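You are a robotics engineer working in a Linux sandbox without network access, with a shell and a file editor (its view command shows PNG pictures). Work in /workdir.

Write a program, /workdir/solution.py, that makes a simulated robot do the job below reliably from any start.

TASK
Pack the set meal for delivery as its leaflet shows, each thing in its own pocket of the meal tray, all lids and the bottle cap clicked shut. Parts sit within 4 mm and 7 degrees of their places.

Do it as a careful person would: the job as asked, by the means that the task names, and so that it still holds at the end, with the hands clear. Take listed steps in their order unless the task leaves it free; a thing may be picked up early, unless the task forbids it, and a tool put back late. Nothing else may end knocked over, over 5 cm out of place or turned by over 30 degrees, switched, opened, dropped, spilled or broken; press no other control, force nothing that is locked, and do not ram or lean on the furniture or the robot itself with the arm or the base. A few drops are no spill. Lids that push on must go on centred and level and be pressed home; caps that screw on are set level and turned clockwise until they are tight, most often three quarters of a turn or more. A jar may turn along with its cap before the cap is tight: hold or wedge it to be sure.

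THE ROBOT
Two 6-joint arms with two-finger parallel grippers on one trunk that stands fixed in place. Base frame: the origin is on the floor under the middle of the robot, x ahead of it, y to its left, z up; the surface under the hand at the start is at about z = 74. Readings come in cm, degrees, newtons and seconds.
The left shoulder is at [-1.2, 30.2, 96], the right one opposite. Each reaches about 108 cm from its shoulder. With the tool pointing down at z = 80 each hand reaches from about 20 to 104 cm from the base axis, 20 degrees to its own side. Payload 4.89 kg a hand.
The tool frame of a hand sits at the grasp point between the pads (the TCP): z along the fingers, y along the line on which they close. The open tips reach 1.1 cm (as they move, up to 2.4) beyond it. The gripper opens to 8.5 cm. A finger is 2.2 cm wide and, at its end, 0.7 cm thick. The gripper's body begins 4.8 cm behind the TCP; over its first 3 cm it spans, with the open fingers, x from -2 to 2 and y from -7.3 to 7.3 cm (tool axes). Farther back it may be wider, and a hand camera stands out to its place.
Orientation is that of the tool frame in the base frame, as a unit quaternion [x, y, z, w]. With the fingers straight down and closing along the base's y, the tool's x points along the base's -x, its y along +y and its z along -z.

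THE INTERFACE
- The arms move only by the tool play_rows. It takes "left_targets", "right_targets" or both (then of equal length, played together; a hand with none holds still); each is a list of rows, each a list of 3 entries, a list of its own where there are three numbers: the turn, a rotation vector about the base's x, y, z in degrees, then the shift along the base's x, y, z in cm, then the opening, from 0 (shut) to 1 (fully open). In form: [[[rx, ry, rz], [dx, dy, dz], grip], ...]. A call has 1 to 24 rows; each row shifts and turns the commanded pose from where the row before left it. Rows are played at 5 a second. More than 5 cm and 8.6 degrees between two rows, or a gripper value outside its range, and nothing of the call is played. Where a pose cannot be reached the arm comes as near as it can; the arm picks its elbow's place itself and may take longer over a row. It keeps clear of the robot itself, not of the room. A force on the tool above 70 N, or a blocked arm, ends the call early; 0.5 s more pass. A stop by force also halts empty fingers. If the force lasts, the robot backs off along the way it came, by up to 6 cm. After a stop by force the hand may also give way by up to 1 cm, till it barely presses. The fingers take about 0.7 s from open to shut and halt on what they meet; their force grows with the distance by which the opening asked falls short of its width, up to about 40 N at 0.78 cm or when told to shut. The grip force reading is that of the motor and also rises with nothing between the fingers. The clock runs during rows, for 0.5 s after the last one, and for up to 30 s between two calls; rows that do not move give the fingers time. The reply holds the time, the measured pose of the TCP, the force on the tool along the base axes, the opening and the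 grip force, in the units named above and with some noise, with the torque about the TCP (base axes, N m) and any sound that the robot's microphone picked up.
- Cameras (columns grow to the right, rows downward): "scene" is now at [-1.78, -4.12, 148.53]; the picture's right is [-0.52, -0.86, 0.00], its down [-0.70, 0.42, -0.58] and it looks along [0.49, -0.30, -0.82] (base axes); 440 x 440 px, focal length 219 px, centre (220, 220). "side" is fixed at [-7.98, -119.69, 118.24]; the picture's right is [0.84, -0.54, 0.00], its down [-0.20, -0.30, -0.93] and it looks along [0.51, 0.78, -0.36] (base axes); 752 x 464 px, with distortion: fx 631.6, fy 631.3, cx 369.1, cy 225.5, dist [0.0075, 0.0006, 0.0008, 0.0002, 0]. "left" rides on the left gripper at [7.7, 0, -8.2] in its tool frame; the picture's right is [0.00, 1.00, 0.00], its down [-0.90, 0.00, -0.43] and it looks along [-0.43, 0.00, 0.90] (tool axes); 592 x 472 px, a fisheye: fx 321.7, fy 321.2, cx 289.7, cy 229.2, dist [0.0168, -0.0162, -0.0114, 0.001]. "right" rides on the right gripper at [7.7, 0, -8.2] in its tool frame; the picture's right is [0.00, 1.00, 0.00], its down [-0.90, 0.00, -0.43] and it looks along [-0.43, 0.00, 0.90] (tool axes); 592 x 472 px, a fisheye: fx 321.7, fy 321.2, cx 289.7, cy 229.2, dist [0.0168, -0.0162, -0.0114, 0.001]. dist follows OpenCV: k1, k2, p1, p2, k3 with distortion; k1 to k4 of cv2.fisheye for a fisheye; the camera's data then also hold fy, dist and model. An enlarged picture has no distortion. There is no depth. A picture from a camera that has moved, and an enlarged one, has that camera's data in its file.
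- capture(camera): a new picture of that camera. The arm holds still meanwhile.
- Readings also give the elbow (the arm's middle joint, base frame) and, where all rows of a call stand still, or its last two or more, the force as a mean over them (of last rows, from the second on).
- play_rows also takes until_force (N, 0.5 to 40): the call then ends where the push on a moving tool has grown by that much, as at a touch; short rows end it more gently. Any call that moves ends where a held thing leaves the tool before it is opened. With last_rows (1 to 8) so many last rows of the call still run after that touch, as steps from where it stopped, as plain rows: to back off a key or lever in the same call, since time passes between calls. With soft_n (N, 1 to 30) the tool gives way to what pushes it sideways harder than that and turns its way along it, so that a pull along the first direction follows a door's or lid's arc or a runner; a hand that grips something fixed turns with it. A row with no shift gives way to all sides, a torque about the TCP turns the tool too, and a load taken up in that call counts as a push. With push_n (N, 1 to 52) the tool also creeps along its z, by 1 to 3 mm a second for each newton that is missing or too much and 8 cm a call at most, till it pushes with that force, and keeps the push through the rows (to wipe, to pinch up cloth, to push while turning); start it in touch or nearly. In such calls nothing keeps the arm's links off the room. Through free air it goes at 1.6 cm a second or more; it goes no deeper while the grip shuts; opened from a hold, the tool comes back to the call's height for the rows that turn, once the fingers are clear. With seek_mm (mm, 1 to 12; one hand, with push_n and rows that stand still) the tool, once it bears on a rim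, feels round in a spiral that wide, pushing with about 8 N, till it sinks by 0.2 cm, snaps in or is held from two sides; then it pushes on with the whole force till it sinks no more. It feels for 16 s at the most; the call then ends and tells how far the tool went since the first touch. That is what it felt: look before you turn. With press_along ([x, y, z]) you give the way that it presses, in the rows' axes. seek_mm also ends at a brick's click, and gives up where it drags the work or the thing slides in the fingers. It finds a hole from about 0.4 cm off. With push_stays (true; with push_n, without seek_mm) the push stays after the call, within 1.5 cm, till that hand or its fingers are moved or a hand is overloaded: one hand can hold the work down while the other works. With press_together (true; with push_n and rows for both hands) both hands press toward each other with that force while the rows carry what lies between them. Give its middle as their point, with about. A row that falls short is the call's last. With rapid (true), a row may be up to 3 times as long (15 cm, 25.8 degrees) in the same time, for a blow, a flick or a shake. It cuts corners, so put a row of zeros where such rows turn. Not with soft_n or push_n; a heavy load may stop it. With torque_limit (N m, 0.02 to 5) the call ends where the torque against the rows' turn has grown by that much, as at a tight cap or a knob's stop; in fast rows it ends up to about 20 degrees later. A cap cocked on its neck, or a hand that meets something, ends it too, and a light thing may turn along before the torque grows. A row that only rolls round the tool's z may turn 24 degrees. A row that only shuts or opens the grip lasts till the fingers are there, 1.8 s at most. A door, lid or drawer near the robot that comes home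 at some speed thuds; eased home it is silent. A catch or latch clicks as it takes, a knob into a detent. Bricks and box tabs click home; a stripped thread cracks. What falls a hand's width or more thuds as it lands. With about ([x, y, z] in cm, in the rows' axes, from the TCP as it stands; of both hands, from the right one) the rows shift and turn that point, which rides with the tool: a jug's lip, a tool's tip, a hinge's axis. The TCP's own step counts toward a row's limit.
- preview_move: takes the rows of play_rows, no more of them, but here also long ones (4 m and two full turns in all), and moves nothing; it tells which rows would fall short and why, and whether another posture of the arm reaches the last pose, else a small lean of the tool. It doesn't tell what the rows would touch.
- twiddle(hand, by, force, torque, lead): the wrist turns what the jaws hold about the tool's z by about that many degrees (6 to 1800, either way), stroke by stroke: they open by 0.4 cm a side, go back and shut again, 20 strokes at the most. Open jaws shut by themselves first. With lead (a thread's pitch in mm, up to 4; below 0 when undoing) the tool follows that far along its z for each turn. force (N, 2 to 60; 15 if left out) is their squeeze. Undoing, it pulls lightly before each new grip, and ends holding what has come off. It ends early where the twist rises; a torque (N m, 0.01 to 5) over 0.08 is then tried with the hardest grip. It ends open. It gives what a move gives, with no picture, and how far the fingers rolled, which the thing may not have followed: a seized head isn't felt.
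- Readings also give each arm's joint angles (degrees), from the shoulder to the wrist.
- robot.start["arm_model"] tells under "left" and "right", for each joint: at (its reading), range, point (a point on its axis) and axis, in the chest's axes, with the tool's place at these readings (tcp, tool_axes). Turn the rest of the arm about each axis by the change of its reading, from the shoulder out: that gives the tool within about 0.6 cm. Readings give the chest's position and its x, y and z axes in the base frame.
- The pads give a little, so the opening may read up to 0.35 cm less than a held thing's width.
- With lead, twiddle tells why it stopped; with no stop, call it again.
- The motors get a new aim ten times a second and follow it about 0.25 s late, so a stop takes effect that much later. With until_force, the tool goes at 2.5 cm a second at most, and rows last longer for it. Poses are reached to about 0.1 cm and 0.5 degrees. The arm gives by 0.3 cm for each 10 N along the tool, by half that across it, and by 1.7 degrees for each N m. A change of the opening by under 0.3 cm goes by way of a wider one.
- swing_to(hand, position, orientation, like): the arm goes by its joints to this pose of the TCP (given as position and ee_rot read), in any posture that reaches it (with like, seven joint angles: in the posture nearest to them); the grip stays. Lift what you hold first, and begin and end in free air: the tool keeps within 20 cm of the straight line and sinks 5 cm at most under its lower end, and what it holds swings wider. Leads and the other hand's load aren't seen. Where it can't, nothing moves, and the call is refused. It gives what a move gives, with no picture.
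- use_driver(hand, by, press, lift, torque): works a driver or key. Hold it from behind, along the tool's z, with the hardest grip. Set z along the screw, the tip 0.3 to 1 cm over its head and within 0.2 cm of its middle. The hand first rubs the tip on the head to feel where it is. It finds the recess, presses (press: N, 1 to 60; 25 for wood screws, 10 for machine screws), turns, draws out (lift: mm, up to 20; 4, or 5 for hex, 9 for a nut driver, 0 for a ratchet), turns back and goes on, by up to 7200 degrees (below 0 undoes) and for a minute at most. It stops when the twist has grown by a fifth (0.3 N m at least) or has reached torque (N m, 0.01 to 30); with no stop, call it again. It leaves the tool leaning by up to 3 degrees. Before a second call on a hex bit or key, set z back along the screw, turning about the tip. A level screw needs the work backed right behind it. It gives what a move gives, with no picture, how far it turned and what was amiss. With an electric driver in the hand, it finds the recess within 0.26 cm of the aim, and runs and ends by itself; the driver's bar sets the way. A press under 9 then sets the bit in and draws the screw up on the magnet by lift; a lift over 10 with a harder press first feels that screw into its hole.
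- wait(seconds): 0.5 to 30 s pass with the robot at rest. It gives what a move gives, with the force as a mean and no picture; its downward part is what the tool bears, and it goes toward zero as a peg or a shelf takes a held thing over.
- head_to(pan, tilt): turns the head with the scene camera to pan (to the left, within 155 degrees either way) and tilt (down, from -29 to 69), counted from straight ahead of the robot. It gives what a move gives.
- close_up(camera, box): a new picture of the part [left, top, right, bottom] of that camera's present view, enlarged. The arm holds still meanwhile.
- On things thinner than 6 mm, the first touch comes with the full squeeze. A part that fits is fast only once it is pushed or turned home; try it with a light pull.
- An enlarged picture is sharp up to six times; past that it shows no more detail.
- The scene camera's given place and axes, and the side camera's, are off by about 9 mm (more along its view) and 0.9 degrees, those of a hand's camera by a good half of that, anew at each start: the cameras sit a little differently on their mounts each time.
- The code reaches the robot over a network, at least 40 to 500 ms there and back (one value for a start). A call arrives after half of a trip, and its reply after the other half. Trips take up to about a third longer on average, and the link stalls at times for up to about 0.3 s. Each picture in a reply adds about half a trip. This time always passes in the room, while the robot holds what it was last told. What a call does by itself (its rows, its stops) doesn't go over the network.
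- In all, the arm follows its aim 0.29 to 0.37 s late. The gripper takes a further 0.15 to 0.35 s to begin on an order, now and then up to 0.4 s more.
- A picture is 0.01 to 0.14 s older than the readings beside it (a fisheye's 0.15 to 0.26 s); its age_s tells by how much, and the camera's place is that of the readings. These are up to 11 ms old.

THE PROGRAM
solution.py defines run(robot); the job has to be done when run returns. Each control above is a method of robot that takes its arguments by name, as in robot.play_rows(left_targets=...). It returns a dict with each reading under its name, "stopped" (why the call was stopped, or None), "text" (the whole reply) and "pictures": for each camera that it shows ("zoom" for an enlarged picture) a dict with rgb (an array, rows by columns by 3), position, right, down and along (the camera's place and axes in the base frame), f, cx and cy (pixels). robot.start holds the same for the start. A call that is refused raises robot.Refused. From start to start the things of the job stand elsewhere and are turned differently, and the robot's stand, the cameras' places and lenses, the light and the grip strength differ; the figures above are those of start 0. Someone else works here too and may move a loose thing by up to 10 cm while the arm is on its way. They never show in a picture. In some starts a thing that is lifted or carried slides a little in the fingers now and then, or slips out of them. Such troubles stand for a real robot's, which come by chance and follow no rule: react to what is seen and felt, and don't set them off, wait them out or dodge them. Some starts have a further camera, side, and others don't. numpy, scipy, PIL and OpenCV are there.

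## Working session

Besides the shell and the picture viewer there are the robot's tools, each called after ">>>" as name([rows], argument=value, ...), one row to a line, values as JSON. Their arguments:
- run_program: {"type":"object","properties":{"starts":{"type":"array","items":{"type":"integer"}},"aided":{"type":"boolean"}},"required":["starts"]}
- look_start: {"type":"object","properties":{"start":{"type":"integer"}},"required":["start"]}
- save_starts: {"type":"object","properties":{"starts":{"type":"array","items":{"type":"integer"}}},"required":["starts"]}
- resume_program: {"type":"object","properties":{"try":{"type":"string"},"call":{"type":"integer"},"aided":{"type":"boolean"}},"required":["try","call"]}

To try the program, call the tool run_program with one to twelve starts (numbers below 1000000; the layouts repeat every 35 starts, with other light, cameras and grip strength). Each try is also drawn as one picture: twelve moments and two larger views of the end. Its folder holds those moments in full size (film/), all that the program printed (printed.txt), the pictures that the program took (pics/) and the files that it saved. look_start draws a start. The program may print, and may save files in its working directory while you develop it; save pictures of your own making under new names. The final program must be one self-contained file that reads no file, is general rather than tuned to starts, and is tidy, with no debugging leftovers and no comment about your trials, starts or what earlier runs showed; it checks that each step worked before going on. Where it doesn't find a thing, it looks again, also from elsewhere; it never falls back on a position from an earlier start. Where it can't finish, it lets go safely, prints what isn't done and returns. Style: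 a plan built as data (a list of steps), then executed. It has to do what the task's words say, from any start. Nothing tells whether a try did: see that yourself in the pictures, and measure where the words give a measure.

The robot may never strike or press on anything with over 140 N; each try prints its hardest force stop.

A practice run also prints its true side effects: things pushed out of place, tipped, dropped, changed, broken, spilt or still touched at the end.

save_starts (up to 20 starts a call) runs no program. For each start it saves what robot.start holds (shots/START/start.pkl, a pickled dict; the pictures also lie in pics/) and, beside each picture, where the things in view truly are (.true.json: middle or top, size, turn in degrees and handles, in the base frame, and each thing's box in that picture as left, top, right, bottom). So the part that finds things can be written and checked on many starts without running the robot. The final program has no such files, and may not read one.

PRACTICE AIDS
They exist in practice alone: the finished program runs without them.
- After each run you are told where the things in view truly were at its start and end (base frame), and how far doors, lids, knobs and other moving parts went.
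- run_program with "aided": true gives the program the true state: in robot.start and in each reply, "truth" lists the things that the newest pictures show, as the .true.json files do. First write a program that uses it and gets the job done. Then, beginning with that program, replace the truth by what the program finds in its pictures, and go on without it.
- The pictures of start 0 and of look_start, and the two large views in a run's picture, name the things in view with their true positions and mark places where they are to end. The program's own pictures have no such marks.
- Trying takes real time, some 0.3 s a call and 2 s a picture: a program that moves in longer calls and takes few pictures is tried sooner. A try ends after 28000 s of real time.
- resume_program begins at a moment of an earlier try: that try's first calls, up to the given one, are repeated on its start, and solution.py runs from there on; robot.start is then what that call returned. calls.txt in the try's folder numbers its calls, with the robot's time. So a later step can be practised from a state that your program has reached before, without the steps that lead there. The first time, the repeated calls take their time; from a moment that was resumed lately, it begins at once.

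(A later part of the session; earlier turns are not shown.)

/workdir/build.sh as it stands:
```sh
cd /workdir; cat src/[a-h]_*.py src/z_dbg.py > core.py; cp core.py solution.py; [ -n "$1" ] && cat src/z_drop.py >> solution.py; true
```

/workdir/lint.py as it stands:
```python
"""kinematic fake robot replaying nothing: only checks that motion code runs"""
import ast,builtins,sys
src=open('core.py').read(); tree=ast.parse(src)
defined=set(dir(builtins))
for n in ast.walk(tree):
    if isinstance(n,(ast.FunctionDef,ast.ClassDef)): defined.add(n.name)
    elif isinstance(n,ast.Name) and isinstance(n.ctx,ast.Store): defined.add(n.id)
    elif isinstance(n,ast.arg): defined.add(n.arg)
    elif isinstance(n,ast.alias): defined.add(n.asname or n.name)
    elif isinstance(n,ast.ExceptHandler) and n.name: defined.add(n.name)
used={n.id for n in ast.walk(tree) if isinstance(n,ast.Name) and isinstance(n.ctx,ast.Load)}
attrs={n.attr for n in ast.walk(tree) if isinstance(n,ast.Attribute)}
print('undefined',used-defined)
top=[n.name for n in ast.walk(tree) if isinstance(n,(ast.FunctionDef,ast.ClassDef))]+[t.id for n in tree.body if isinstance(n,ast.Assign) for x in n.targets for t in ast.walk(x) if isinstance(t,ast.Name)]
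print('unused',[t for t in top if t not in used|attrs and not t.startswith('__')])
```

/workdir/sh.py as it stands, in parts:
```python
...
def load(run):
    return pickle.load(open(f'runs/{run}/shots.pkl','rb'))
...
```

```bash
cd /workdir; cat src/e_arm.py src/f_room.py src/g_plan.py
```

```text
# ---------------------------------------------------------------- the arms

ROW_SHIFT, ROW_TURN, MOST_ROWS = 4.4, 8.0, 24
STILL = (np.zeros(3), np.zeros(3))


@dataclass
class Load:
    """A thing in the hand: its pose in the tool frame, and its width between the pads."""
    kind: Kind
    pose: Pose
    span: float


class Link:
    """The robot, its newest readings and the clicks heard so far."""

    def __init__(self, robot):
        self.robot, self.reading, self.clicks = robot, robot.start, 0

    def call(self, control, **arguments):
        try:
            self.reading = getattr(self.robot, control)(**arguments)
        except self.robot.Refused as refusal:
            raise Trouble(f"{control} was refused: {refusal}") from refusal
        self.clicks += any(word in str(self.reading.get("heard")) for word in ("snap", "click"))
        odd(self.reading, arguments)  #dbg
        return self.reading


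class Arm:
    """One arm: what it can reach, and its moves."""

    def __init__(self, link, hand):
        self.link, self.hand = link, hand
        self.mount, self.cast, self.calibrated = np.zeros(6), np.zeros(2), False
        self.opening, self.load = FULL_OPENING, None
        self.course = np.zeros(2)  # the way it last went over the table, as a vector no longer than 1
        start = link.robot.start
        self.first_view = View(start, hand, self.pose)
        model = start["arm_model"][hand]
        points, axes = np.array(model["point"]) + start["chest position"], np.array(model["axis"])
        across = axes[1]
        self.base = lift3(points[0, :2], points[1, 2])
        self.upper, self.fore = (length(np.cross(points[b] - points[a], across)) for a, b in ((1, 3), (3, 4)))
        self.wrist_step = abs((points[6] - points[5]) @ axes[5])
        self.tool_length = abs((np.add(model["tcp"], start["chest position"]) - points[5]) @ axes[6])
        self.offset = (points[5] - self.base) @ across

    @property
    def pose(self):
        reading = self.link.reading
        return Pose(np.array(reading[self.hand + "_position"], float),
                    Rotation.from_quat(reading[self.hand + "_ee_rot"]).as_matrix())

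    @property
    def width(self):
        return self.link.reading[self.hand + "_opening"]

    @property
    def force(self):
        reading = self.link.reading
        return np.array(reading.get(self.hand + "_mean force", reading[self.hand + "_wrist_force"]), float)

    def posture(self, pose):
        """For tool poses: the room left to the ends of reach, the last and first joints' angles, and the joints' places."""
        along, ahead_axis = pose.axes[..., 2], pose.axes[..., 0]
        wrist = pose.place - self.tool_length * along
        radius = np.maximum(length(wrist[..., :2] - self.base[:2]), abs(self.offset) + 0.01)
        swing = bearing(wrist - self.base) - np.degrees(np.arcsin(self.offset / radius))
        out, across = lift3(heading(swing), 0.0), lift3(heading(swing + 90), 0.0)
        step = np.cross(along, across)
        step /= length(step)[..., None]
        bend = wrist - self.wrist_step * step
        ahead, up = ((bend - self.base) * out).sum(-1), bend[..., 2] - self.base[2]
        span = np.hypot(ahead, up)
        spare = np.minimum(self.upper + self.fore - 0.3 - span, np.minimum(span - 17.0, ahead - 6.0))
        roll = np.degrees(np.arctan2((np.cross(ahead_axis, step) * along).sum(-1), -(step * ahead_axis).sum(-1)))
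        rise = np.arctan2(up, ahead) + np.arccos(
            np.clip((self.upper ** 2 + span ** 2 - self.fore ** 2) / (2 * self.upper * span), -1, 1))
        elbow = self.base + self.upper * (out * np.cos(rise)[..., None] + np.multiply.outer(np.sin(rise), (0, 0, 1)))
        return spare, roll, swing, np.stack([elbow, bend - self.offset * across, bend, wrist], -2)

    def body(self, poses, opening, load):
        """The hand, the load and the arm at these tool poses, as points with their radii."""
        points, radii = hand_shape(round(opening, 1))
        if load:
            corners = load.pose.carry(load.kind.corners())
            points, radii = np.vstack([points, corners]), np.r_[radii, np.zeros(len(corners))]
        points = poses.place[..., None, :] + points @ poses.axes.swapaxes(-1, -2)
        return np.concatenate([points, ARM_BLEND @ self.posture(poses)[3]], -2), np.r_[radii, np.full(len(ARM_BLEND), 6.0)]

    def reaches(self, pose):
        spare, roll = self.posture(pose)[:2]
        return bool(spare > 0 and abs(roll) < 172)

    def within_reach(self, pose):
        """The pose, drawn toward the middle of the arm's range as far as it takes to reach it."""
        offset = lift3(pose.place[..., :2] - self.base[:2], 0.0)
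        way = offset * (np.sign(58.0 - length(offset)) / length(offset))[..., None]
        for _ in range(20):
            spare = self.posture(pose)[0]
            if np.all(spare > 0):
                break
            pose = pose.shifted(way * np.where(spare > 0, 0, np.minimum(0.1 - spare, 4.0))[..., None])
        return pose

    def polar(self, pose):
        """Radius and bearing from the arm's base, the yaw that does not wind the wrist past its stop, and the lean."""
        offset, swing = pose.place[:2] - self.base[:2], self.posture(pose)[2]
        return np.array([length(offset), bearing(offset), swing + wrap(pose.yaw - swing), pose.lean])

    def strides(self, goal, stride):
        """How many rows the way to a pose takes."""
        a, b = self.polar(self.pose), self.polar(goal)
        way = np.hypot(max(a[0], b[0]) * np.radians(b[1] - a[1]), b[0] - a[0])
        return int(np.ceil(max(way / stride, length(b[2:] - a[2:]) / 7.5, 1)))

    def arcs(self, goal, stride, bends):
        """Level ways to a pose round the arm's base, one for each (bow, swerve) by which it is bent aside."""
        start, share = self.pose, np.linspace(0, 1, self.strides(goal, stride) + 1)
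        radius, angle, yaw, lean = np.linspace(self.polar(start), self.polar(goal), len(share)).T
        aside = np.multiply.outer(bends @ np.sin(np.pi * np.outer((1, 2), share)),
                                  heading(bearing(goal.place - start.place) + 90))
        offset = radius[:, None] * heading(angle) + aside
        return Pose.of(lift3(self.base[:2] + offset, goal.place[2]), yaw + bearing(offset) - angle, lean)

    def rows_through(self, poses, stride=ROW_SHIFT):
        rows, last = [], self.pose
        for pose in poses:
            shift = pose.place - last.place
            turn = Rotation.from_matrix(pose.axes @ last.axes.T).as_rotvec(degrees=True)
            count = int(np.ceil(max(length(shift) / stride, length(turn) / ROW_TURN, 1)))
            rows += [(turn / count, shift / count)] * count
            last = pose
        return rows

    def play(self, rows, **options):
        """Plays (turn, shift) rows with the present grip; returns why they were cut short, or None."""
        grip = min(self.opening / FULL_OPENING, 1.0)
        rows = [[np.round(turn, 4).tolist(), np.round(shift, 4).tolist(), grip] for turn, shift in rows]
        for first in range(0, len(rows), MOST_ROWS):
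            before = self.pose.place[:2]
            reply = self.link.call("play_rows", **{self.hand + "_targets": rows[first:first + MOST_ROWS]}, **options)
            shift = self.pose.place[:2] - before
            self.course = shift / max(length(shift), 5.0)
            if self.load and (self.width < self.load.span - 0.6 or "left the tool" in str(reply["stopped"])):
                name, self.load = self.load.kind.name, None
                raise Trouble(f"the {name} slipped out of the fingers")
            if reply["stopped"]:
                return reply["stopped"]
        return None

    def follow(self, poses, stride=ROW_SHIFT, rest=1):
        """Moves through free air and comes to rest."""
        stopped = self.play(self.rows_through(poses, stride) + [STILL] * rest)
        if stopped or length(self.pose.place - poses[-1].place) > 1.5:
            raise Trouble(f"the {self.hand} arm did not get through ({stopped})")

    def settle(self, goal, tolerance):
        """Moves straight to a pose nearby, and again until the joints' coarse steps leave it within the tolerance."""
        for _ in range(5):
            pose = self.pose
            turned = np.abs(Rotation.from_matrix(goal.axes @ pose.axes.T).as_rotvec(degrees=True)).max() > 0.32
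            if not turned and (np.abs(goal.place - pose.place) < (tolerance, tolerance, 0.11)).all():
                return
            self.follow([goal if turned else Pose(goal.place, pose.axes)], 2.0, 0)

    def feel(self, goal, force, stride):
        """Goes straight to a pose, or until something pushes back; says whether it did."""
        return bool(self.play(self.rows_through([goal], stride), until_force=force))

    def lower(self, z, force, stride):
        return self.feel(self.pose.at_height(z), force, stride)

    def set_opening(self, opening):
        self.opening = opening
        self.play([STILL])

    def look(self):
        reply = self.link.robot.capture(camera=self.hand)
        keep(self, reply)  #dbg
        return View(reply, self.hand, self.pose, self.width, self.mount, self.cast)


# ---------------------------------------------------------------- the table and what stands on it

WORK_RADIUS = 60.0  # the meal's things are looked for within this distance of the tray
TALLEST = 26.0  # what cannot be seen through is taken to be this tall
PASS_ASIDE, PASS_ABOVE = 2.3, 1.2  # the gaps kept on the way


def convex_depth(cells):
    """Signed distance, in cells, from the border of their convex hull; positive inside."""
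    hull = np.zeros(cells.shape, np.uint8)
    cv2.fillConvexPoly(hull, cv2.convexHull(np.argwhere(cells)[:, ::-1].astype(np.int32)), 1)
    return ndimage.distance_transform_edt(hull) - ndimage.distance_transform_edt(1 - hull)


class Room:
    """The tray, the meal's things, the table's outline, and the heights of all that does not belong to the meal."""

    def __init__(self, tray):
        self.tray, self.loose, self.done, self.ignored = tray, [], [], []
        self.grid = Grid(tray.xy.copy(), 76.0, 1.0)
        self.depth = -tray.gap(self.grid.xy)
        self.set_heights(np.where(self.depth > -4, 0.0, TALLEST))

    def seat(self, step):
        """The thing of this step as it sits when packed."""
        kind, foot = KINDS[step.kind], TABLE + POCKET_FLOOR
        if step.onto:
            foot += KINDS[step.onto].height - kind.sink
        return Thing(kind, *self.tray.pocket(step.onto or step.kind), foot)

    @property
    def packed(self):
        return [self.seat(step) for step in self.done]

    def without(self, thing):
        """The same room, less whatever stands just where this thing does."""
        room = copy(self)
        room.ignored = self.ignored + [thing.xy]
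        return room

    def set_heights(self, heights):
        """Specks among the heights may be shadows: they are passed over on the way, but forbid no grasp."""
        self.heights = heights
        heights = heights * (ndimage.binary_dilation(heights > 3, iterations=2) | ndimage.binary_opening(heights, np.ones((4, 4))))
        solid = (np.arange(TALLEST + 14)[:, None, None] <= heights) & (heights > 0)
        self.distances = ndimage.distance_transform_edt(~solid) - ndimage.distance_transform_edt(solid) + solid - 0.5

    def trace_table(self, views):
        """Finds how far inside the table's edge each cell lies."""
        bare = ndimage.binary_opening(bare_share(views, self.grid, 0.45) > 0.3, np.ones((2, 2)))
        labels, _ = ndimage.label(ndimage.binary_dilation(bare, iterations=2))
        table = bare & np.isin(labels, labels[bare & (self.tray.gap(self.grid.xy) < 8)])
        for thing in [self.tray] + self.loose:
            table |= thing.gap(self.grid.xy) < 0
        self.depth = convex_depth(table)

    def carve(self, views, bases):
        """Space is free where a view looks through it at the bare table, the tray or one of the meal's things."""
        free = np.zeros((int(TALLEST), self.grid.size, self.grid.size), bool)
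        for view in views:
            clear = bare_table(view)
            for thing in [self.tray] + self.loose + self.packed:
                clear |= view.silhouette(thing.hull(1.0))
            clear = cv2.erode(clear.astype(np.uint8), np.ones((5, 5)))
            for z, level in enumerate(free, 1):
                values, seen = view.read(view.plane(self.grid, TABLE + z)[0], clear)
                level |= seen & (values > 0)
        heights = np.cumprod(~free, 0).sum(0) * (self.depth > 3)
        near = self.depth > -12
        for base in bases:
            near |= length(self.grid.xy - base[:2]) < 50
        self.set_heights(np.where(convex_depth(near) > 0, heights, TALLEST))

    @property
    def solids(self):
        return [thing for thing in [self.tray] + self.loose + self.packed
                if all(length(thing.xy - xy) > 0.01 for xy in self.ignored)]

    def distance(self, points):
        """How far points are from everything but the table's top."""
        cells = np.moveaxis((points - lift3(self.grid.xy[0, 0], TABLE))[..., ::-1], -1, 0)
        distance = ndimage.map_coordinates(self.distances, cells, order=1, mode="nearest")
        for thing in self.solids:
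            aside, above = thing.gap(points[..., :2]), points[..., 2] - thing.top
            distance = np.minimum(distance, np.where((aside > 0) & (above > 0), np.hypot(aside, above), np.maximum(aside, above)))
        return distance

    def clearance(self, arm, poses, opening, load=None):
        """For each tool pose, the least gap left by the hand, the arm and the load."""
        points, radii = arm.body(poses, opening, load)
        over_table = points[..., 2] - TABLE + np.where(radii > 0, 0.0, 1.0)
        return (np.minimum(self.distance(points), over_table) - radii).min(-1)

    def passing_heights(self, arm, poses):
        """For each tool pose, the least height at which the hand, the arm and the load pass over everything."""
        points, radii = arm.body(poses, max(arm.opening, arm.width), arm.load)
        skyline, rise = TABLE + self.heights.astype(np.float32), -np.inf
        for thing in self.solids:
            skyline = np.maximum(skyline, (thing.gap(self.grid.xy) < 0.4) * np.float32(thing.top))
        for radius in np.unique(radii):
            reach, part = radius + PASS_ASIDE, points[..., radii == radius, :]
            widened = cv2.dilate(skyline, (length(Grid(np.zeros(2), reach, 1.0).xy) <= reach).astype(np.uint8))
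            rise = np.maximum(rise, (widened[self.grid.index(part[..., :2])] + radius - part[..., 2]).max(-1))
        return poses.place[..., 2] + rise + PASS_ABOVE


# ---------------------------------------------------------------- choosing grasps and ways

HIGH = TABLE + 30.0  # the TCP's height for looking round and for waiting
LEANS = (0, 8, -8, 15, -15, 22, -22, 30, 40, 48)
RELEASE_GAP = 0.25  # between each pad and the thing when it is let go
PLACE_RISE = 4.0
CRUISE = TABLE + 10.7  # on long ways an empty hand stays above the tallest loose thing, wherever that stands


@dataclass
class Grasp:
    arm: Arm
    thing: Thing
    pose: Pose  # of the tool, in the thing's frame
    span: float
    opening: float
    cost: float

    @property
    def rise(self):
        return look_rise(self.thing.kind)


def look_rise(kind):
    """How far above its grasp the hand stops to measure a thing."""
    return max(kind.height - kind.hold + 2.0, 4.0, 0.3 * kind.length)


def grasp_pose(kind, turn, lean, along):
    """The tool's pose in a thing's frame, with the pads centred on its axis or `along` from its middle."""
    pose, tip = Pose.of((0, 0, 0), turn, lean), tip_reach(kind.span(turn))
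    pad = pose.carry(box_points((-1.1, 0, tip - 3.7), (1.1, 0, tip), 0.1))
    heights = pad[:, 2] - pad[:, 2].min() + kind.hold
    touching = (heights >= kind.widest[0]) & (heights <= kind.widest[1])
    return pose.shifted(lift3((along, 0) - pad[touching, :2].mean(0), kind.hold - pad[:, 2].min()))


def symmetries(thing):
    """The thing's pose in each of the turns that leave it the same."""
    return [replace(thing, yaw=thing.yaw + turn).pose for turn in range(0, 360, 180 if thing.kind.width else 10)]


def stance_costs(room, arm, poses, opening, rise, roomy):
    """How awkward it is to bring the hand straight down into each of these poses; infinite where it cannot be done."""
    poses = Pose.stack(poses)
    (low, roll), (high, _) = (arm.posture(poses.raised(z))[:2] for z in (0, rise))
    spare, costs = np.minimum(low, high), np.full(len(low), np.inf)
    able = (spare > 0.15) & (np.abs(roll) < 169)
    if able.any():
        gap = room.clearance(arm, poses[able], opening)
        costs[able] = (np.where(gap > -0.1, 5 * np.maximum(1 - gap / roomy, 0) ** 2, np.inf)
                       + 0.4 * np.maximum(2.0 - spare[able], 0) + 0.002 * np.abs(roll[able]))
    return costs


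def best_release(room, arm, load, seat):
    """The best pose in which to set a load on a seat, and its cost."""
    seats, tool = symmetries(seat), load.pose.inverse()
    costs = stance_costs(room.without(seat), arm, [pose @ tool for pose in seats], load.span + 2 * RELEASE_GAP,
                         PLACE_RISE, 0.9 if seat.foot == TABLE else 0.25)
    return seats[costs.argmin()], costs.min()


def grasp_shapes(kind, rough):
    """The (turn, lean, along, cost) of grasps, the plainest first; rough ones will do for moving a thing nearer."""
    reach = kind.length / 2 - 1.6
    turns = [0, 90] if 0 < kind.width and kind.length < 7 else [0]
    alongs = [0.0] if kind.length < 7 else [0.0, -0.3 * reach, 0.3 * reach]
    if rough and kind.width:
        turns += [sign * skew for skew in (12, 24, 36) for sign in (-1, 1)]
        alongs += [share * reach for share in (-1, -0.65, 0.65, 1)]
    shapes = [(turn, lean, along, (0.06 if lean > 0 else -0.09) * lean + 0.5 * abs(along) + 0.15 * abs(wrap(turn, 90)))
              for turn in turns for lean in LEANS for along in alongs if rough or lean <= 30]
    return sorted(shapes, key=lambda shape: shape[3])


def best_grasp(room, arms, thing, seat=None):
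    """The best grasp of a thing that also lets the same hand set it on the seat, if one is given."""
    best, kind, room = None, thing.kind, room.without(thing)
    for turn, lean, along, plainness in grasp_shapes(kind, seat is None):
        if best and best.cost < plainness + 0.5:
            break
        pose, span, skew = grasp_pose(kind, turn, lean, along), kind.span(turn), np.radians(abs(wrap(turn, 90)))
        across = span / np.cos(skew) + 3.0 * np.tan(skew)
        picks = [stand @ pose for stand in symmetries(thing)]
        for arm in arms:
            if seat and not arm.calibrated:
                continue
            cost = plainness + 0.01 * length(thing.xy - arm.base[:2]) + (0 if arm.calibrated else 3)
            options = []
            for gap, extra in ((0.7, 0.0), (0.4, 0.8)) if arm.calibrated else ((1.2, 0.0),):
                opening = min(across + 2 * gap, FULL_OPENING)
                costs = stance_costs(room, arm, picks, opening, look_rise(kind), 0.9) + extra
                if opening > across + 0.7:
                    options.append((costs.min(), opening, costs.argmin()))
            pick_cost, opening, index = min(options, default=(np.inf, 0, 0))
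            cost += pick_cost
            if seat and cost < np.inf:
                cost += best_release(room, arm, Load(kind, pose.inverse(), span), seat)[1]
            if cost < (best.cost if best else np.inf):
                best = Grasp(arm, thing, thing.pose.inverse() @ picks[index], span, opening, cost)
    return best


def rescue_grasp(room, arms, kind, pose):
    """The best grasp of a thing that leans or lies in this pose: the arm, the tool's pose, the span and the opening."""
    best = (np.inf, None)
    for turn in [0, 90] if 0 < kind.width and kind.length < 7 else [0]:
        span, tools, costs = kind.span(turn), [], []
        for lean in (0, 15, -15, 30, -30) + (52, 60, 68) * bool(kind.sides):
            held = grasp_pose(kind, turn, lean, 0.0)
            for spin in range(0, 360, 180 if kind.width else 10):
                tool = pose @ Pose(np.zeros(3), turn3("z", spin)) @ held
                roll = np.degrees(np.arcsin(abs(tool.axes[2, 1])))
                if roll < 35 and -42 < tool.lean < 64:
                    for rise in (0.0, 0.25, 0.5) + (1.0,) * (kind.height > 3):
                        tools.append(tool.raised(rise))
                        costs.append(0.02 * abs(lean) + 0.03 * abs(tool.lean) + 0.08 * roll + 6 * rise / kind.height)
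        for arm in [arm for arm in arms if arm.calibrated and tools]:
            for gap, extra in ((0.9, 0.0), (0.5, 1.0)):
                total = stance_costs(room, arm, tools, span + 2 * gap, 5.0, 0.25) + costs + extra
                if total.min() < best[0]:
                    best = (total.min(), (arm, tools[total.argmin()], span, span + 2 * gap))
    if not best[1]:
        raise Trouble(f"the {kind.name} has fallen where it cannot be gripped")
    return best[1]


def stopovers(room, arm, load, origin, seat):
    """Free places on the table where the arm can leave its load, those on the way from origin to seat first."""
    kind = load.kind
    spots = room.grid.xy[::2, ::2][room.depth[::2, ::2] > 5]
    spots = spots[room.distance(lift3(spots, TABLE + 0.5)) > (kind.width or kind.length) / 2 + 2.5]
    for xy in spots[np.argsort(length(spots - origin) + length(spots - seat.xy))][:260]:
        for yaw in range(0, 180, 30 if kind.width else 180):
            stop = Thing(kind, xy, float(yaw), TABLE)
            rim = stop.hull()
            free = room.distance(rim).min() > 2.5 and room.depth[room.grid.index(rim[:, :2])].min() > 3
            if free and best_release(room, arm, load, stop)[1] < 2.0:
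                yield stop


def route(room, arm, goal):
    """Poses that lead over all that is on the way to the goal. A load goes slowly, over the table and as low as it can."""
    start, load = arm.pose, arm.load
    far = length(goal.place[:2] - start.place[:2])
    bows, swerves = ((0, 0.1, -0.1, 0.2, -0.2, 0.33, -0.33), (0, 0.12, -0.12)) if load else ((0, 0.15, -0.15), (0,))
    ways = arm.arcs(goal, 2.0 if load else 3.5, min(far, 50) * np.array([(bow, swerve) for bow in bows for swerve in swerves]))
    if load:
        heights = np.maximum(*(end.place[2] - 0.7 * length(ways.place[..., :2] - end.place[:2]) for end in (start, goal)))
    else:
        heights = max(start.place[2], goal.place[2], CRUISE * (far > 10))
    for _ in range(3):
        passing = room.passing_heights(arm, arm.within_reach(ways.at_height(heights)))
        heights = np.maximum(heights, ndimage.maximum_filter1d(passing, 3))
    ways = arm.within_reach(ways.at_height(ndimage.grey_closing(heights, (1, 4), mode="nearest")))
    heights, tolls = ways.place[..., 2], 1.0
    if load:
        xy = ways.place[..., :2]
        tolls = (1 + 0.6 * (heights - heights.min()) + np.clip(3 - room.tray.gap(xy), 0, 3)
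                 + 3 * np.clip(5 - room.depth[room.grid.index(xy)], 0, 8))
    steps = length(np.diff(ways.place, axis=1, prepend=ways.place[:, :1]))
    way = ways[(steps * tolls).sum(1).argmin()]
    up, down = ([arm.within_reach(end.at_height(z)) for z in np.arange(end.place[2] + 2, top - 1, 2 if load else 4)]
                for end, top in ((start, way.place[0, 2]), (goal, way.place[-1, 2])))
    return up + list(way) + down[::-1] + [goal]
```

```bash
cd /workdir; cat src/z_dbg.py src/z_drop.py; cat lg.sh fl.sh sh.py t_show.py ed.py; ls runs; sh build.sh; python lint.py
```

```text
import pickle, time
np.set_printoptions(precision=2, suppress=True, linewidth=200)
LOG, SHOTS, STATE = [], [], {}
NM = {'kimchi cup':'kimchi','pickled radish cup':'radish','spinach cup':'spinach','braised bean cup':'beans','carrot salad cup':'carrot','rice tub':'rice','rolled omelette tub':'omelette','foil rice roll':'roll','yoghurt drink':'yoghurt','soy sauce bottle':'soy','seaweed packet':'seaweed','cutlery box':'cutlery','round lid':'cup lid'}
def note(*a):
    LOG.append(' '.join(str(round(x, 2)) if isinstance(x, float) else str(x) for x in a))
def odd(r, arguments):
    STATE['calls'] = STATE.get('calls', 0) + 1
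    extra = [l[:260] for l in r['text'].split('\n') if l.strip() and not l.startswith(('left_', 'right_', 'chest', 'head', 'time_s', 'truth')) and 'joints allow a turn' not in l]
    extra = [l for l in extra if not l.startswith('stopped in')]
    if extra or (r['stopped'] and 'as much as was asked' not in r['stopped']): note('     >', r['time_s'], (r['stopped'] or '').replace('the force on the tool changed by as much as was asked', 'touch').split('; the commanded')[0], extra)
def keep(arm, reply):
    picture = reply['pictures'][arm.hand]
    SHOTS.append(dict(hand=arm.hand, pic={k: v for k, v in picture.items() if k != 'rgb'}, jpg=cv2.imencode('.jpg', picture['rgb'], [cv2.IMWRITE_JPEG_QUALITY, 97, cv2.IMWRITE_JPEG_SAMPLING_FACTOR, cv2.IMWRITE_JPEG_SAMPLING_FACTOR_444])[1],
                      place=arm.pose.place, axes=arm.pose.axes, width=arm.width, mount=arm.mount, cast=arm.cast, tags=[], truth=reply.get('truth'), t=arm.link.reading['time_s']))
def plain(t): return dict(kind=t.kind.name, xy=t.xy.copy(), yaw=t.yaw, foot=t.foot, score=t.score)
def tag_held(view, kind, pose, firm, score, slid, better):
    T = view.tool.inverse()
    d = lambda p, q: np.r_[(T @ q).place - (T @ p).place, Rotation.from_matrix((T @ q).axes @ (T @ p).axes.T).as_rotvec(degrees=True)]
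    note('  held #%d' % (len(SHOTS) - 1), d(pose, firm), round(score, 2), 'slid', d(pose, slid), round(better, 2), 'w', view.opening, 'SLID' * (better > SLID_GAIN * score + 0.02))
    if not SHOTS: return
    SHOTS[-1]['tags'].append(('held', kind.name, (pose.place, pose.axes), (firm.place, firm.axes), (slid.place, slid.axes)))
    for t in SHOTS[-1]['truth'] or []:
        if NM.get(t['name']) == kind.name and length(np.array(t['centre']) - pose.place) < 6:
            note('      truth held', (np.array(t['centre']) - pose.carry(np.array([0, 0, kind.height / 2]))) @ view.tool.axes, 'tilt', t['tilt'])
def tag(what, *a):
    n = len(SHOTS) - 1
    SHOTS[-1]['tags'].append((what, plain(a[0]), plain(a[1])))
    more = ''
    for t in SHOTS[-1]['truth'] or []:
        if length(np.array(t['centre'][:2]) - a[1].xy) < 1.5 and NM.get(t['name']) == a[1].kind.name:
            more = '| truth %s %s tilt %s z %s' % (np.array(t['centre'][:2]) - a[1].xy, round(wrap(t['yaw'] - a[1].yaw, 90), 1) if a[1].kind.width else '', t['tilt'], t['foot_top_z'][0])
    note(' ', what, '#%d' % n, a[1].xy, a[1].xy - a[0].xy, round(a[1].yaw - a[0].yaw, 2), 'fit', round(a[1].score, 2), more)
def tag_fallen(kind, n, centre, known, fits, lying, match):
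    P = lambda p: (p.place, p.axes)
    if not SHOTS: return
    SHOTS[-1]['tags'].append(('fallen', kind.name, n, centre, [plain(t) for t in known], [(a, b, P(p)) for a, b, p in fits], lying and P(lying), match))
    tilt = lambda p: round(float(np.degrees(np.arccos(np.clip(p.axes[2, 2], -1, 1)))))
    mid = lambda p: p.carry(np.array([0, 0, kind.height / 2]))
    note('  fallen #%d' % (len(SHOTS) - 1), kind.name, 'about', centre, [(round(float(a / max(b, 1e-6)), 2), round(b, 2), mid(p).round(1).tolist(), tilt(p)) for a, b, p in fits[:2]], lying and ('lying', round(match, 2), mid(lying).round(1).tolist(), tilt(lying)))
    for s in SHOTS[-n:]:
        T = [t for t in s['truth'] or [] if NM.get(t['name']) == kind.name and length(np.array(t['centre'][:2]) - centre) < 20 and all(length(k.xy - t['centre'][:2]) > 1 for k in known if k.kind is kind)]
        if T: note('      truth', [(t['centre'], t['tilt'], t['yaw']) for t in T]); break
def felt(what, arm, goal):
    r = arm.link.reading
    note('  ' + what, (arm.pose.place - goal.place), 'yaw %.2f' % wrap(arm.pose.yaw - goal.yaw), 'F', arm.force, 'T', r[arm.hand + '_wrist_torque'], 'clicks', arm.link.clicks)
def dump_room(packer):
    r = packer.room
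    STATE['room'] = dict(tray=(r.tray.xy, r.tray.yaw), centre=r.grid.centre, heights=r.heights, depth=r.depth, loose=[plain(t) for t in r.loose], n=len(SHOTS),
                         mounts={a.hand: a.mount for a in packer.arms}, casts={a.hand: a.cast for a in packer.arms}, cal={a.hand: a.calibrated for a in packer.arms})
_run = run
def run(robot):
    t0 = time.time(); c0 = time.process_time()
    try:
        _run(robot)
    except Exception:
        import traceback; note(traceback.format_exc()); print(traceback.format_exc()[-600:])
    finally:
        note('real %.0f s cpu %.0f s, %d pictures, %d calls' % (time.time() - t0, time.process_time() - c0, len(SHOTS), STATE.get('calls', 0)))
        open('log.txt', 'w').write('\n'.join(LOG) + '\n')
        pickle.dump(dict(shots=SHOTS, **STATE), open('shots.pkl', 'wb'))
        print(LOG[-1], 'troubles', sum(l.startswith('!!') for l in LOG))


# practice only: lets things fall on purpose, to exercise the recovery
import os, random as _random
_follow, _aim = Arm.follow, Packer.aim
DROP = dict(rng=None, seen=set(), now=None, chance=0.4)
def aim(self, arm, step, nudge):
    if DROP['rng'] is None: DROP['rng'] = _random.Random(int(1000 * abs(self.room.tray.xy.sum())))
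    if step not in DROP['seen']:
        DROP['seen'].add(step)
        if DROP['rng'].random() < CHANCE.get(step.kind, CHANCE['']): DROP['now'] = self.room
    return _aim(self, arm, step, nudge)
def follow(self, poses, stride=ROW_SHIFT, rest=1):
    room = DROP['now']
    if not (room and self.load): return _follow(self, poses, stride, rest)
    DROP['now'] = None
    near = [k for k, p in enumerate(poses) if room.tray.gap(p.place[:2]) < 2.5 and k > 1] or [len(poses) - 1]
    k = max(DROP['rng'].choice(near) - 2, 0)
    rows = self.rows_through(poses[:k + 6], stride); n = len(self.rows_through(poses[:k + 1], stride))
    g = min((self.load.span + 2.0) / 8.5, 1)
    rows = [[np.round(t, 4).tolist(), np.round(s, 4).tolist(), 0 if i < n else g] for i, (t, s) in enumerate(rows)]
    before = self.pose.place[:2]
    while rows:
        m = len(rows) % 24 or 24
        self.link.call('play_rows', **{self.hand + '_targets': rows[:m]}); rows = rows[m:]
    shift = self.pose.place[:2] - before; self.course = shift / max(length(shift), 5.0)
    name, self.load, self.opening = self.load.kind.name, None, self.width
    raise Trouble('DROP ' + name)
CHANCE = {'': 0.35}
Arm.follow, Packer.aim = follow, aim
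# usage: lg.sh run_folder  -> compact log
grep -v "stopped in row.*as much as was asked" runs/$1/log.txt | cut -c1-${2:-170}
grep -E '^!!.*\]|fallen #|rescue|^      truth \[|tray sought|^  tray \[ ?-?([1-9]|0\.[5-9])|^  tray \[[^]]* -?([1-9]|0\.[5-9])[0-9.]* *\]' runs/$1/log.txt | sed 's/ T \[.*//; s/about \[[^]]*\] //' | cut -c1-${2:-190}
"""load shots of a run; helpers"""
import pickle, numpy as np, cv2, sys
from core import *
def load(run):
    return pickle.load(open(f'runs/{run}/shots.pkl','rb'))
def mk(s, mount=None, cast=None):
    pic=dict(s['pic']); pic['rgb']=cv2.imdecode(s['jpg'],1)
    return View({'pictures':{s['hand']:pic}}, s['hand'], Pose(s['place'],s['axes']), s['width'], s['mount'] if mount is None else mount, s['cast'] if cast is None else cast)
def thing(d): return Thing(KINDS[d['kind']], d['xy'], d['yaw'], d['foot'], d['score'])
def crop(v, pts, size=420, pad=14, draw=(), box=None):
    px=v.project(pts); lo=px.min(0)-pad; hi=px.max(0)+pad
    lo=np.maximum(lo,0); hi=np.minimum(hi,[591,471])
    if box is not None: lo,hi=np.array(box[:2],float),np.array(box[2:],float)
    if np.isscalar(size): size=(size,size)
    k=min(size[0]/(hi-lo)[0], size[1]/(hi-lo)[1]); c=(lo+hi)/2
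    M=np.array([[k,0,size[0]/2-k*c[0]],[0,k,size[1]/2-k*c[1]]])
    im=cv2.warpAffine(np.ascontiguousarray(v.picture['rgb']),M,tuple(size),flags=cv2.INTER_CUBIC)
    for p,col in draw:
        for q in v.project(p)*k+M[:,2]:
            if np.all(np.abs(q)<5000): cv2.circle(im,tuple(np.round(q*16).astype(int)),14,col,-1,cv2.LINE_AA,4)
    return im
def ringpts(kind,pose,step=0.4):
    return np.vstack([pose.carry(lift3(outline(r.length,r.width,r.corner,step)[0],r.z)) for r in kind.rings])
def sheet(ims,cols,path,labels=None):
    for i,im in enumerate(ims):
        if labels: cv2.putText(im,str(labels[i]),(4,14),0,0.45,(255,255,0),1)
    while len(ims)%cols: ims.append(np.zeros_like(ims[0]))
    cv2.imwrite(path,np.vstack([np.hstack(ims[i:i+cols]) for i in range(0,len(ims),cols)])[...,::-1])
import sys; from sh import *
d=load(sys.argv[1]); idx=[int(i) for i in sys.argv[2].split(',')]; cols=int(sys.argv[3]) if len(sys.argv)>3 else 2
k=float(sys.argv[4]) if len(sys.argv)>4 else 1
ims=[cv2.resize(cv2.imdecode(d['shots'][i]['jpg'],1),None,fx=k,fy=k,interpolation=cv2.INTER_AREA) for i in idx]
sheet(ims,cols,'/tmp/a.png',idx)
for i in idx:
    s=d['shots'][i]; print(i,s['hand'],s['t'],s['place'],[ (t['name'],t['centre'],t['tilt'],t['yaw']) for t in s['truth'] or [] if len(sys.argv)>5 and sys.argv[5] in t['name']])
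def sub(path, old, new, count=1):
    s=open(path).read()
    assert old in s, (path, old[:60])
    open(path,'w').write(s.replace(old,new,count))
def between(path, a, b, new):
    s=open(path).read()
    i=s.index(a); j=s.index(b,i) if b else len(s)
    open(path,'w').write(s[:i]+new+s[j:])
003_start1
004_start1
005_start1
006_start1
007_start3
008_start10
008_start16
008_start3
009_start0
009_start17
010_start11
010_start13
010_start15
010_start19
010_start4
010_start45
010_start6
010_start9
011_start1
011_start13
012_start1
012_start13
013_start1
014_start1
014_start11
014_start16
014_start19
014_start4
014_start9
015_start0
015_start1
015_start16
015_start17
015_start2
015_start9
016_start38
016_start40
016_start41
016_start42
016_start43
016_start47
undefined set()
unused []
```

```bash
cd /workdir; sh lg.sh 016_start41 200 | grep -n "cutlery" ; sh lg.sh 016_start41 200 | tail -22; echo; for r in 015_start0 015_start1 015_start16 015_start17 015_start2 015_start9; do sh lg.sh $r 150 | grep -A14 "== cutlery" | grep -E "held #|truth held|lowered|pressed|placed|tray" ; echo; done
```

```text
3:spotted [('cutlery', [62.7, -71.1], 0.94), ('carrot', [53.9, -24.4], 0.91), ('yoghurt', [74.4, -1.1], 0.9), ('radish', [33.4, -21.6], 0.89), ('omelette', [47.2, -74.4], 0.89), ('rice', [54.9, -62.4], 
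98:spotted [('cutlery', [62.7, -71.1], 0.94), ('yoghurt', [74.4, -1.1], 0.9), ('omelette', [47.2, -74.4], 0.89), ('rice', [54.9, -62.4], 0.88), ('cap', [39.2, -78.9], 0.87), ('roll', [39.7, -68.4], 0.86)
99:spotted [('cutlery', [62.7, -71.1], 0.94), ('yoghurt', [74.4, -1.1], 0.9), ('omelette', [47.2, -74.4], 0.89), ('rice', [54.9, -62.4], 0.88), ('cap', [39.2, -78.9], 0.87), ('roll', [39.7, -68.4], 0.86)
203:spotted [('cutlery', [62.7, -71.1], 0.94), ('cap', [39.2, -78.9], 0.87), ('seaweed', [32.9, -80.1], 0.63), ('cup lid', [39.9, -90.4], np.float64(0.57)), ('soy', [61.4, -24.4], 0.74)] lacking []
234:== cutlery into its pocket  right lean 0 turn -180 [0.   0.   3.68] cost 2.02 t 1179.2
237:!! DROP cutlery [ 49.01 -55.88  82.45] 4.4
238:!! DROP cutlery
239:  fallen #133 cutlery about [ 52.41 -59.66] [(0.84, 0.77, [49.5, -56.9, 75.1], 2), (0.78, 0.77, [49.5, -56.9, 75.1], 2)] None
241:== cutlery into its pocket  right lean 0 turn 0 [ 2.52 -0.    3.68] cost 6.53 t 1227.3
  gripped 2.41 2.4 [-0.07  0.15  0.01] [ 0.02  0.07 -0.06]
!! DROP cutlery [ 49.01 -55.88  82.45] 4.4
!! DROP cutlery
  fallen #133 cutlery about [ 52.41 -59.66] [(0.84, 0.77, [49.5, -56.9, 75.1], 2), (0.78, 0.77, [49.5, -56.9, 75.1], 2)] None
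      truth [([49.4, -56.9, 75.1], 0, -8.0)]
== cutlery into its pocket  right lean 0 turn 0 [ 2.52 -0.    3.68] cost 6.53 t 1227.3
  pick #134 [ 49.55 -56.95] [ 0.02 -0.08] -0.04 fit 0.72 | truth [-0.15  0.05] 0.0 tilt 0 z 74.0
  gripped 2.4 2.4 [-0.15  0.23  0.33] [-0.07  0.15  0.05]
  held #135 [-0.35  0.07 -0.    0.    0.   -0.02] 0.46 slid [-0.13  0.04  0.27 -0.01 -2.75 -0.27] 0.67 w 2.4 SLID
      truth held [0.13 0.01 0.29] tilt 4
  tray [0.36 0.03] 0.12 0.75 69
  hover [-0.01 -0.02  1.44] yaw 0.29 F [-0.3  1.4  2.4] T [0.02, -0.34, 0.06] clicks 7
  lowered [ 0.01 -0.01  0.4 ] yaw 0.06 F [0.1 0.3 0.9] T [-0.04, -0.13, -0.05] clicks 7
  pressed [ 0.03 -0.04  0.43] yaw 0.17 F [-0.2  1.5  1.4] T [0.01, -0.27, 0.02] clicks 7
  placed #136 [ 50.02 -52.19] [ 0.41 -0.02] 0.45 fit 0.65 | truth [-0.12  0.09] -1.0 tilt 4 z 74.4
!! the cup lid is out of reach
!! the cup lid is out of reach
!! the cup lid is out of reach
!! the cup lid is out of reach
!! the cup lid is out of reach
!! the cup lid is out of reach
real 1542 s cpu 123 s, 137 pictures, 422 calls

  held #79 [-0.06  0.13 -0.   -0.    0.    0.04] 0.61 slid [ 0.07  0.13 -0.01  0.    0.45  0.01] 0.68 w 2.41 
      truth held [ 0.15 -0.04  0.02] tilt 0
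  tray [ 0.02 -0.04] -0.13 0.98 60
  lowered [0.1  0.03 0.01] yaw 0.09 F [ 0.   0.7 -0.3] T [-0.07, -0.05, 0.02] clicks 8
  placed #80 [ 40.52 -35.91] [0.05 0.12] 0.1 fit 0.79 | truth [-0.12  0.11] 0.3 tilt 0 z 74.4

  held #87 [-0.03  0.06 -0.   -0.    0.    0.25] 0.71 slid [-0.03  0.06 -0.02  0.    0.15  0.25] 0.71 w 2.44 
      truth held [0.04 0.04 0.03] tilt 0
  tray [-0.03 -0.01] -0.07 0.95 41
  lowered [-0.01  0.08 -0.  ] yaw -0.02 F [-0.1 -0.2  0.1] T [0.06, 0.01, 0.02] clicks 8
  placed #88 [52.29  8.75] [-0.05  0.03] 0.07 fit 0.75 | truth [ 0.11 -0.05] 0.2 tilt 0 z 74.4

  held #88 [ 0.13  0.16 -0.02 -0.03 -0.   -0.23] 0.58 slid [ 0.12  0.16 -0.08 -0.04  0.22 -0.29] 0.62 w 2.39 
      truth held [ 0.2  -0.    0.01] tilt 0
  tray [0.02 0.02] -0.15 0.97 61
  lowered [ 0.02 -0.04 -0.  ] yaw -0.13 F [-0.6 -0.6  1.1] T [0.04, 0.08, 0.01] clicks 8
  placed #89 [59.26 -6.8 ] [ 0.01 -0.07] -0.04 fit 0.67 | truth [-0.16 -0.1 ] -0.7 tilt 0 z 74.4

  held #93 [ 0.07  0.07 -0.03  0.03  0.    0.08] 0.41 slid [ 0.31  0.02  0.14 -0.16 -2.13 -0.36] 0.46 w 2.39 
      truth held [ 0.06 -0.02 -0.02] tilt 0
  tray [0.08 0.08] -0.15 0.95 80
  lowered [-0.   -0.05  0.01] yaw 0.12 F [ 0.4 -1.1  1.3] T [0.01, -0.02, -0.01] clicks 8
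  placed #94 [57.69  7.77] [-0.04 -0.07] 0.1 fit 0.61 | truth [ 0.01 -0.07] -0.1 tilt 0 z 74.4

  held #84 [-0.06  0.12  0.   -0.   -0.   -0.32] 0.72 slid [-0.06  0.12 -0.01 -0.    0.09 -0.32] 0.72 w 2.42 
      truth held [-0.06 -0.03  0.  ] tilt 0
  tray [0.01 0.05] -0.07 1.0 68
  lowered [-0.    0.08 -0.04] yaw -0.10 F [ 0.1  0.3 -0.1] T [-0.04, -0.05, 0.03] clicks 8
  placed #85 [61.36  0.14] [-0.04 -0.01] -0.04 fit 0.78 | truth [0.14 0.06] -0.4 tilt 0 z 74.4

  held #88 [-0.1  -0.09 -0.   -0.    0.    0.04] 0.27 slid [-0.11 -0.09 -0.06  0.   -0.3   0.05] 0.69 w 2.4 SLID
      truth held [-0.21  0.01  0.02] tilt 0
  tray [-0.04  0.02] 0.12 1.0 95
  lowered [ 0.06 -0.06  0.06] yaw 0.03 F [0.4 0.3 0.5] T [-0.02, -0.01, -0.01] clicks 8
  placed #89 [ 71.8  -15.85] [ 0.   -0.05] 0.11 fit 0.8 | truth [0.1  0.05] -0.2 tilt 0 z 74.4
```

```bash
cd /workdir; export OPENBLAS_NUM_THREADS=1; python t_show.py 016_start41 135,136 2 1 tray; python - <<'E'
from sh import *
d=load('016_start41')
for i in (0,60,100,125,128,135,136):
    print(i,[(t['name'],t['centre'],t['yaw']) for t in d['shots'][i]['truth'] or [] if 'tray' in t['name'] or 'cutl' in t['name']])
print(d['room']['tray'])
print([t['name'] for t in d['shots'][0]['truth']])
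E
grep -E "^  tray" runs/016_start41/log.txt | tr '\n' ';'
```

```text
135 right 1258.0 [ 46.47 -55.87  82.2 ] [('meal tray', [52.5, -41.8, 74.8], 0, -3.0)]
136 right 1271.1 [ 46.91 -51.91  84.43] [('meal tray', [52.5, -41.8, 74.8], 0, -3.0)]
0 [('meal tray', [52.5, -41.8, 74.8], -3.0), ('cutlery box', [62.6, -71.2, 75.1], -97.0)]
60 [('meal tray', [52.5, -41.8, 74.8], -3.0), ('cutlery box', [62.6, -71.2, 75.1], -97.0)]
100 [('meal tray', [52.5, -41.8, 74.8], -3.0), ('cutlery box', [62.6, -71.2, 75.1], -97.0)]
125 [('meal tray', [52.5, -41.8, 74.8], -3.0), ('cutlery box', [62.6, -71.2, 75.1], -97.0)]
128 [('meal tray', [52.5, -41.8, 74.8], -3.0), ('cutlery box', [62.6, -71.2, 75.1], -97.0)]
135 [('meal tray', [52.5, -41.8, 74.8], -3.0), ('cutlery box', [49.2, -56.0, 79.4], 178.0)]
136 [('meal tray', [52.5, -41.8, 74.8], -3.0), ('cutlery box', [49.9, -52.1, 76.1], 177.0)]
(array([ 52.67, -41.89]), -2.514171151782848)
['meal tray', 'kimchi cup', 'pickled radish cup', 'spinach cup', 'braised bean cup', 'carrot salad cup', 'rice tub', 'rolled omelette tub', 'foil rice roll', 'yoghurt drink', 'soy sauce bottle', 'seaweed packet', 'cutlery box', 'round lid', 'round lid', 'round lid']
  tray [0.04 0.03] 0.02 0.93 334;  tray [-0.02 -0.04] -0.05 0.94 365;  tray [0.01 0.03] -0.0 0.91 309;  tray [-0.05 -0.01] 0.01 0.96 242;  tray [0.01 0.  ] 0.02 0.88 226;  tray [0.02 0.01] 0.02 1.0 220;  tray [-0.02  0.01] -0.0 0.9 315;  tray [0.03 0.01] -0.05 0.95 278;  tray [ 0.02 -0.  ] 0.04 0.94 188;  tray [-0.04  0.02] 0.01 0.96 109;  tray [ 0.01 -0.03] 0.07 0.84 141;  tray [0.   0.02] -0.12 1.0 128;  tray [0.01 0.  ] -0.04 0.96 205;  tray [-0.01  0.03] 0.11 1.0 47;  tray [ 0.   -0.06] -0.11 0.78 125;  tray [0.01 0.01] -0.01 0.9 125;  tray [0.01 0.02] 0.09 0.98 104;  tray [-0.01 -0.02] -0.04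 0.72 101;  tray [0.36 0.03] 0.12 0.75 69;
```

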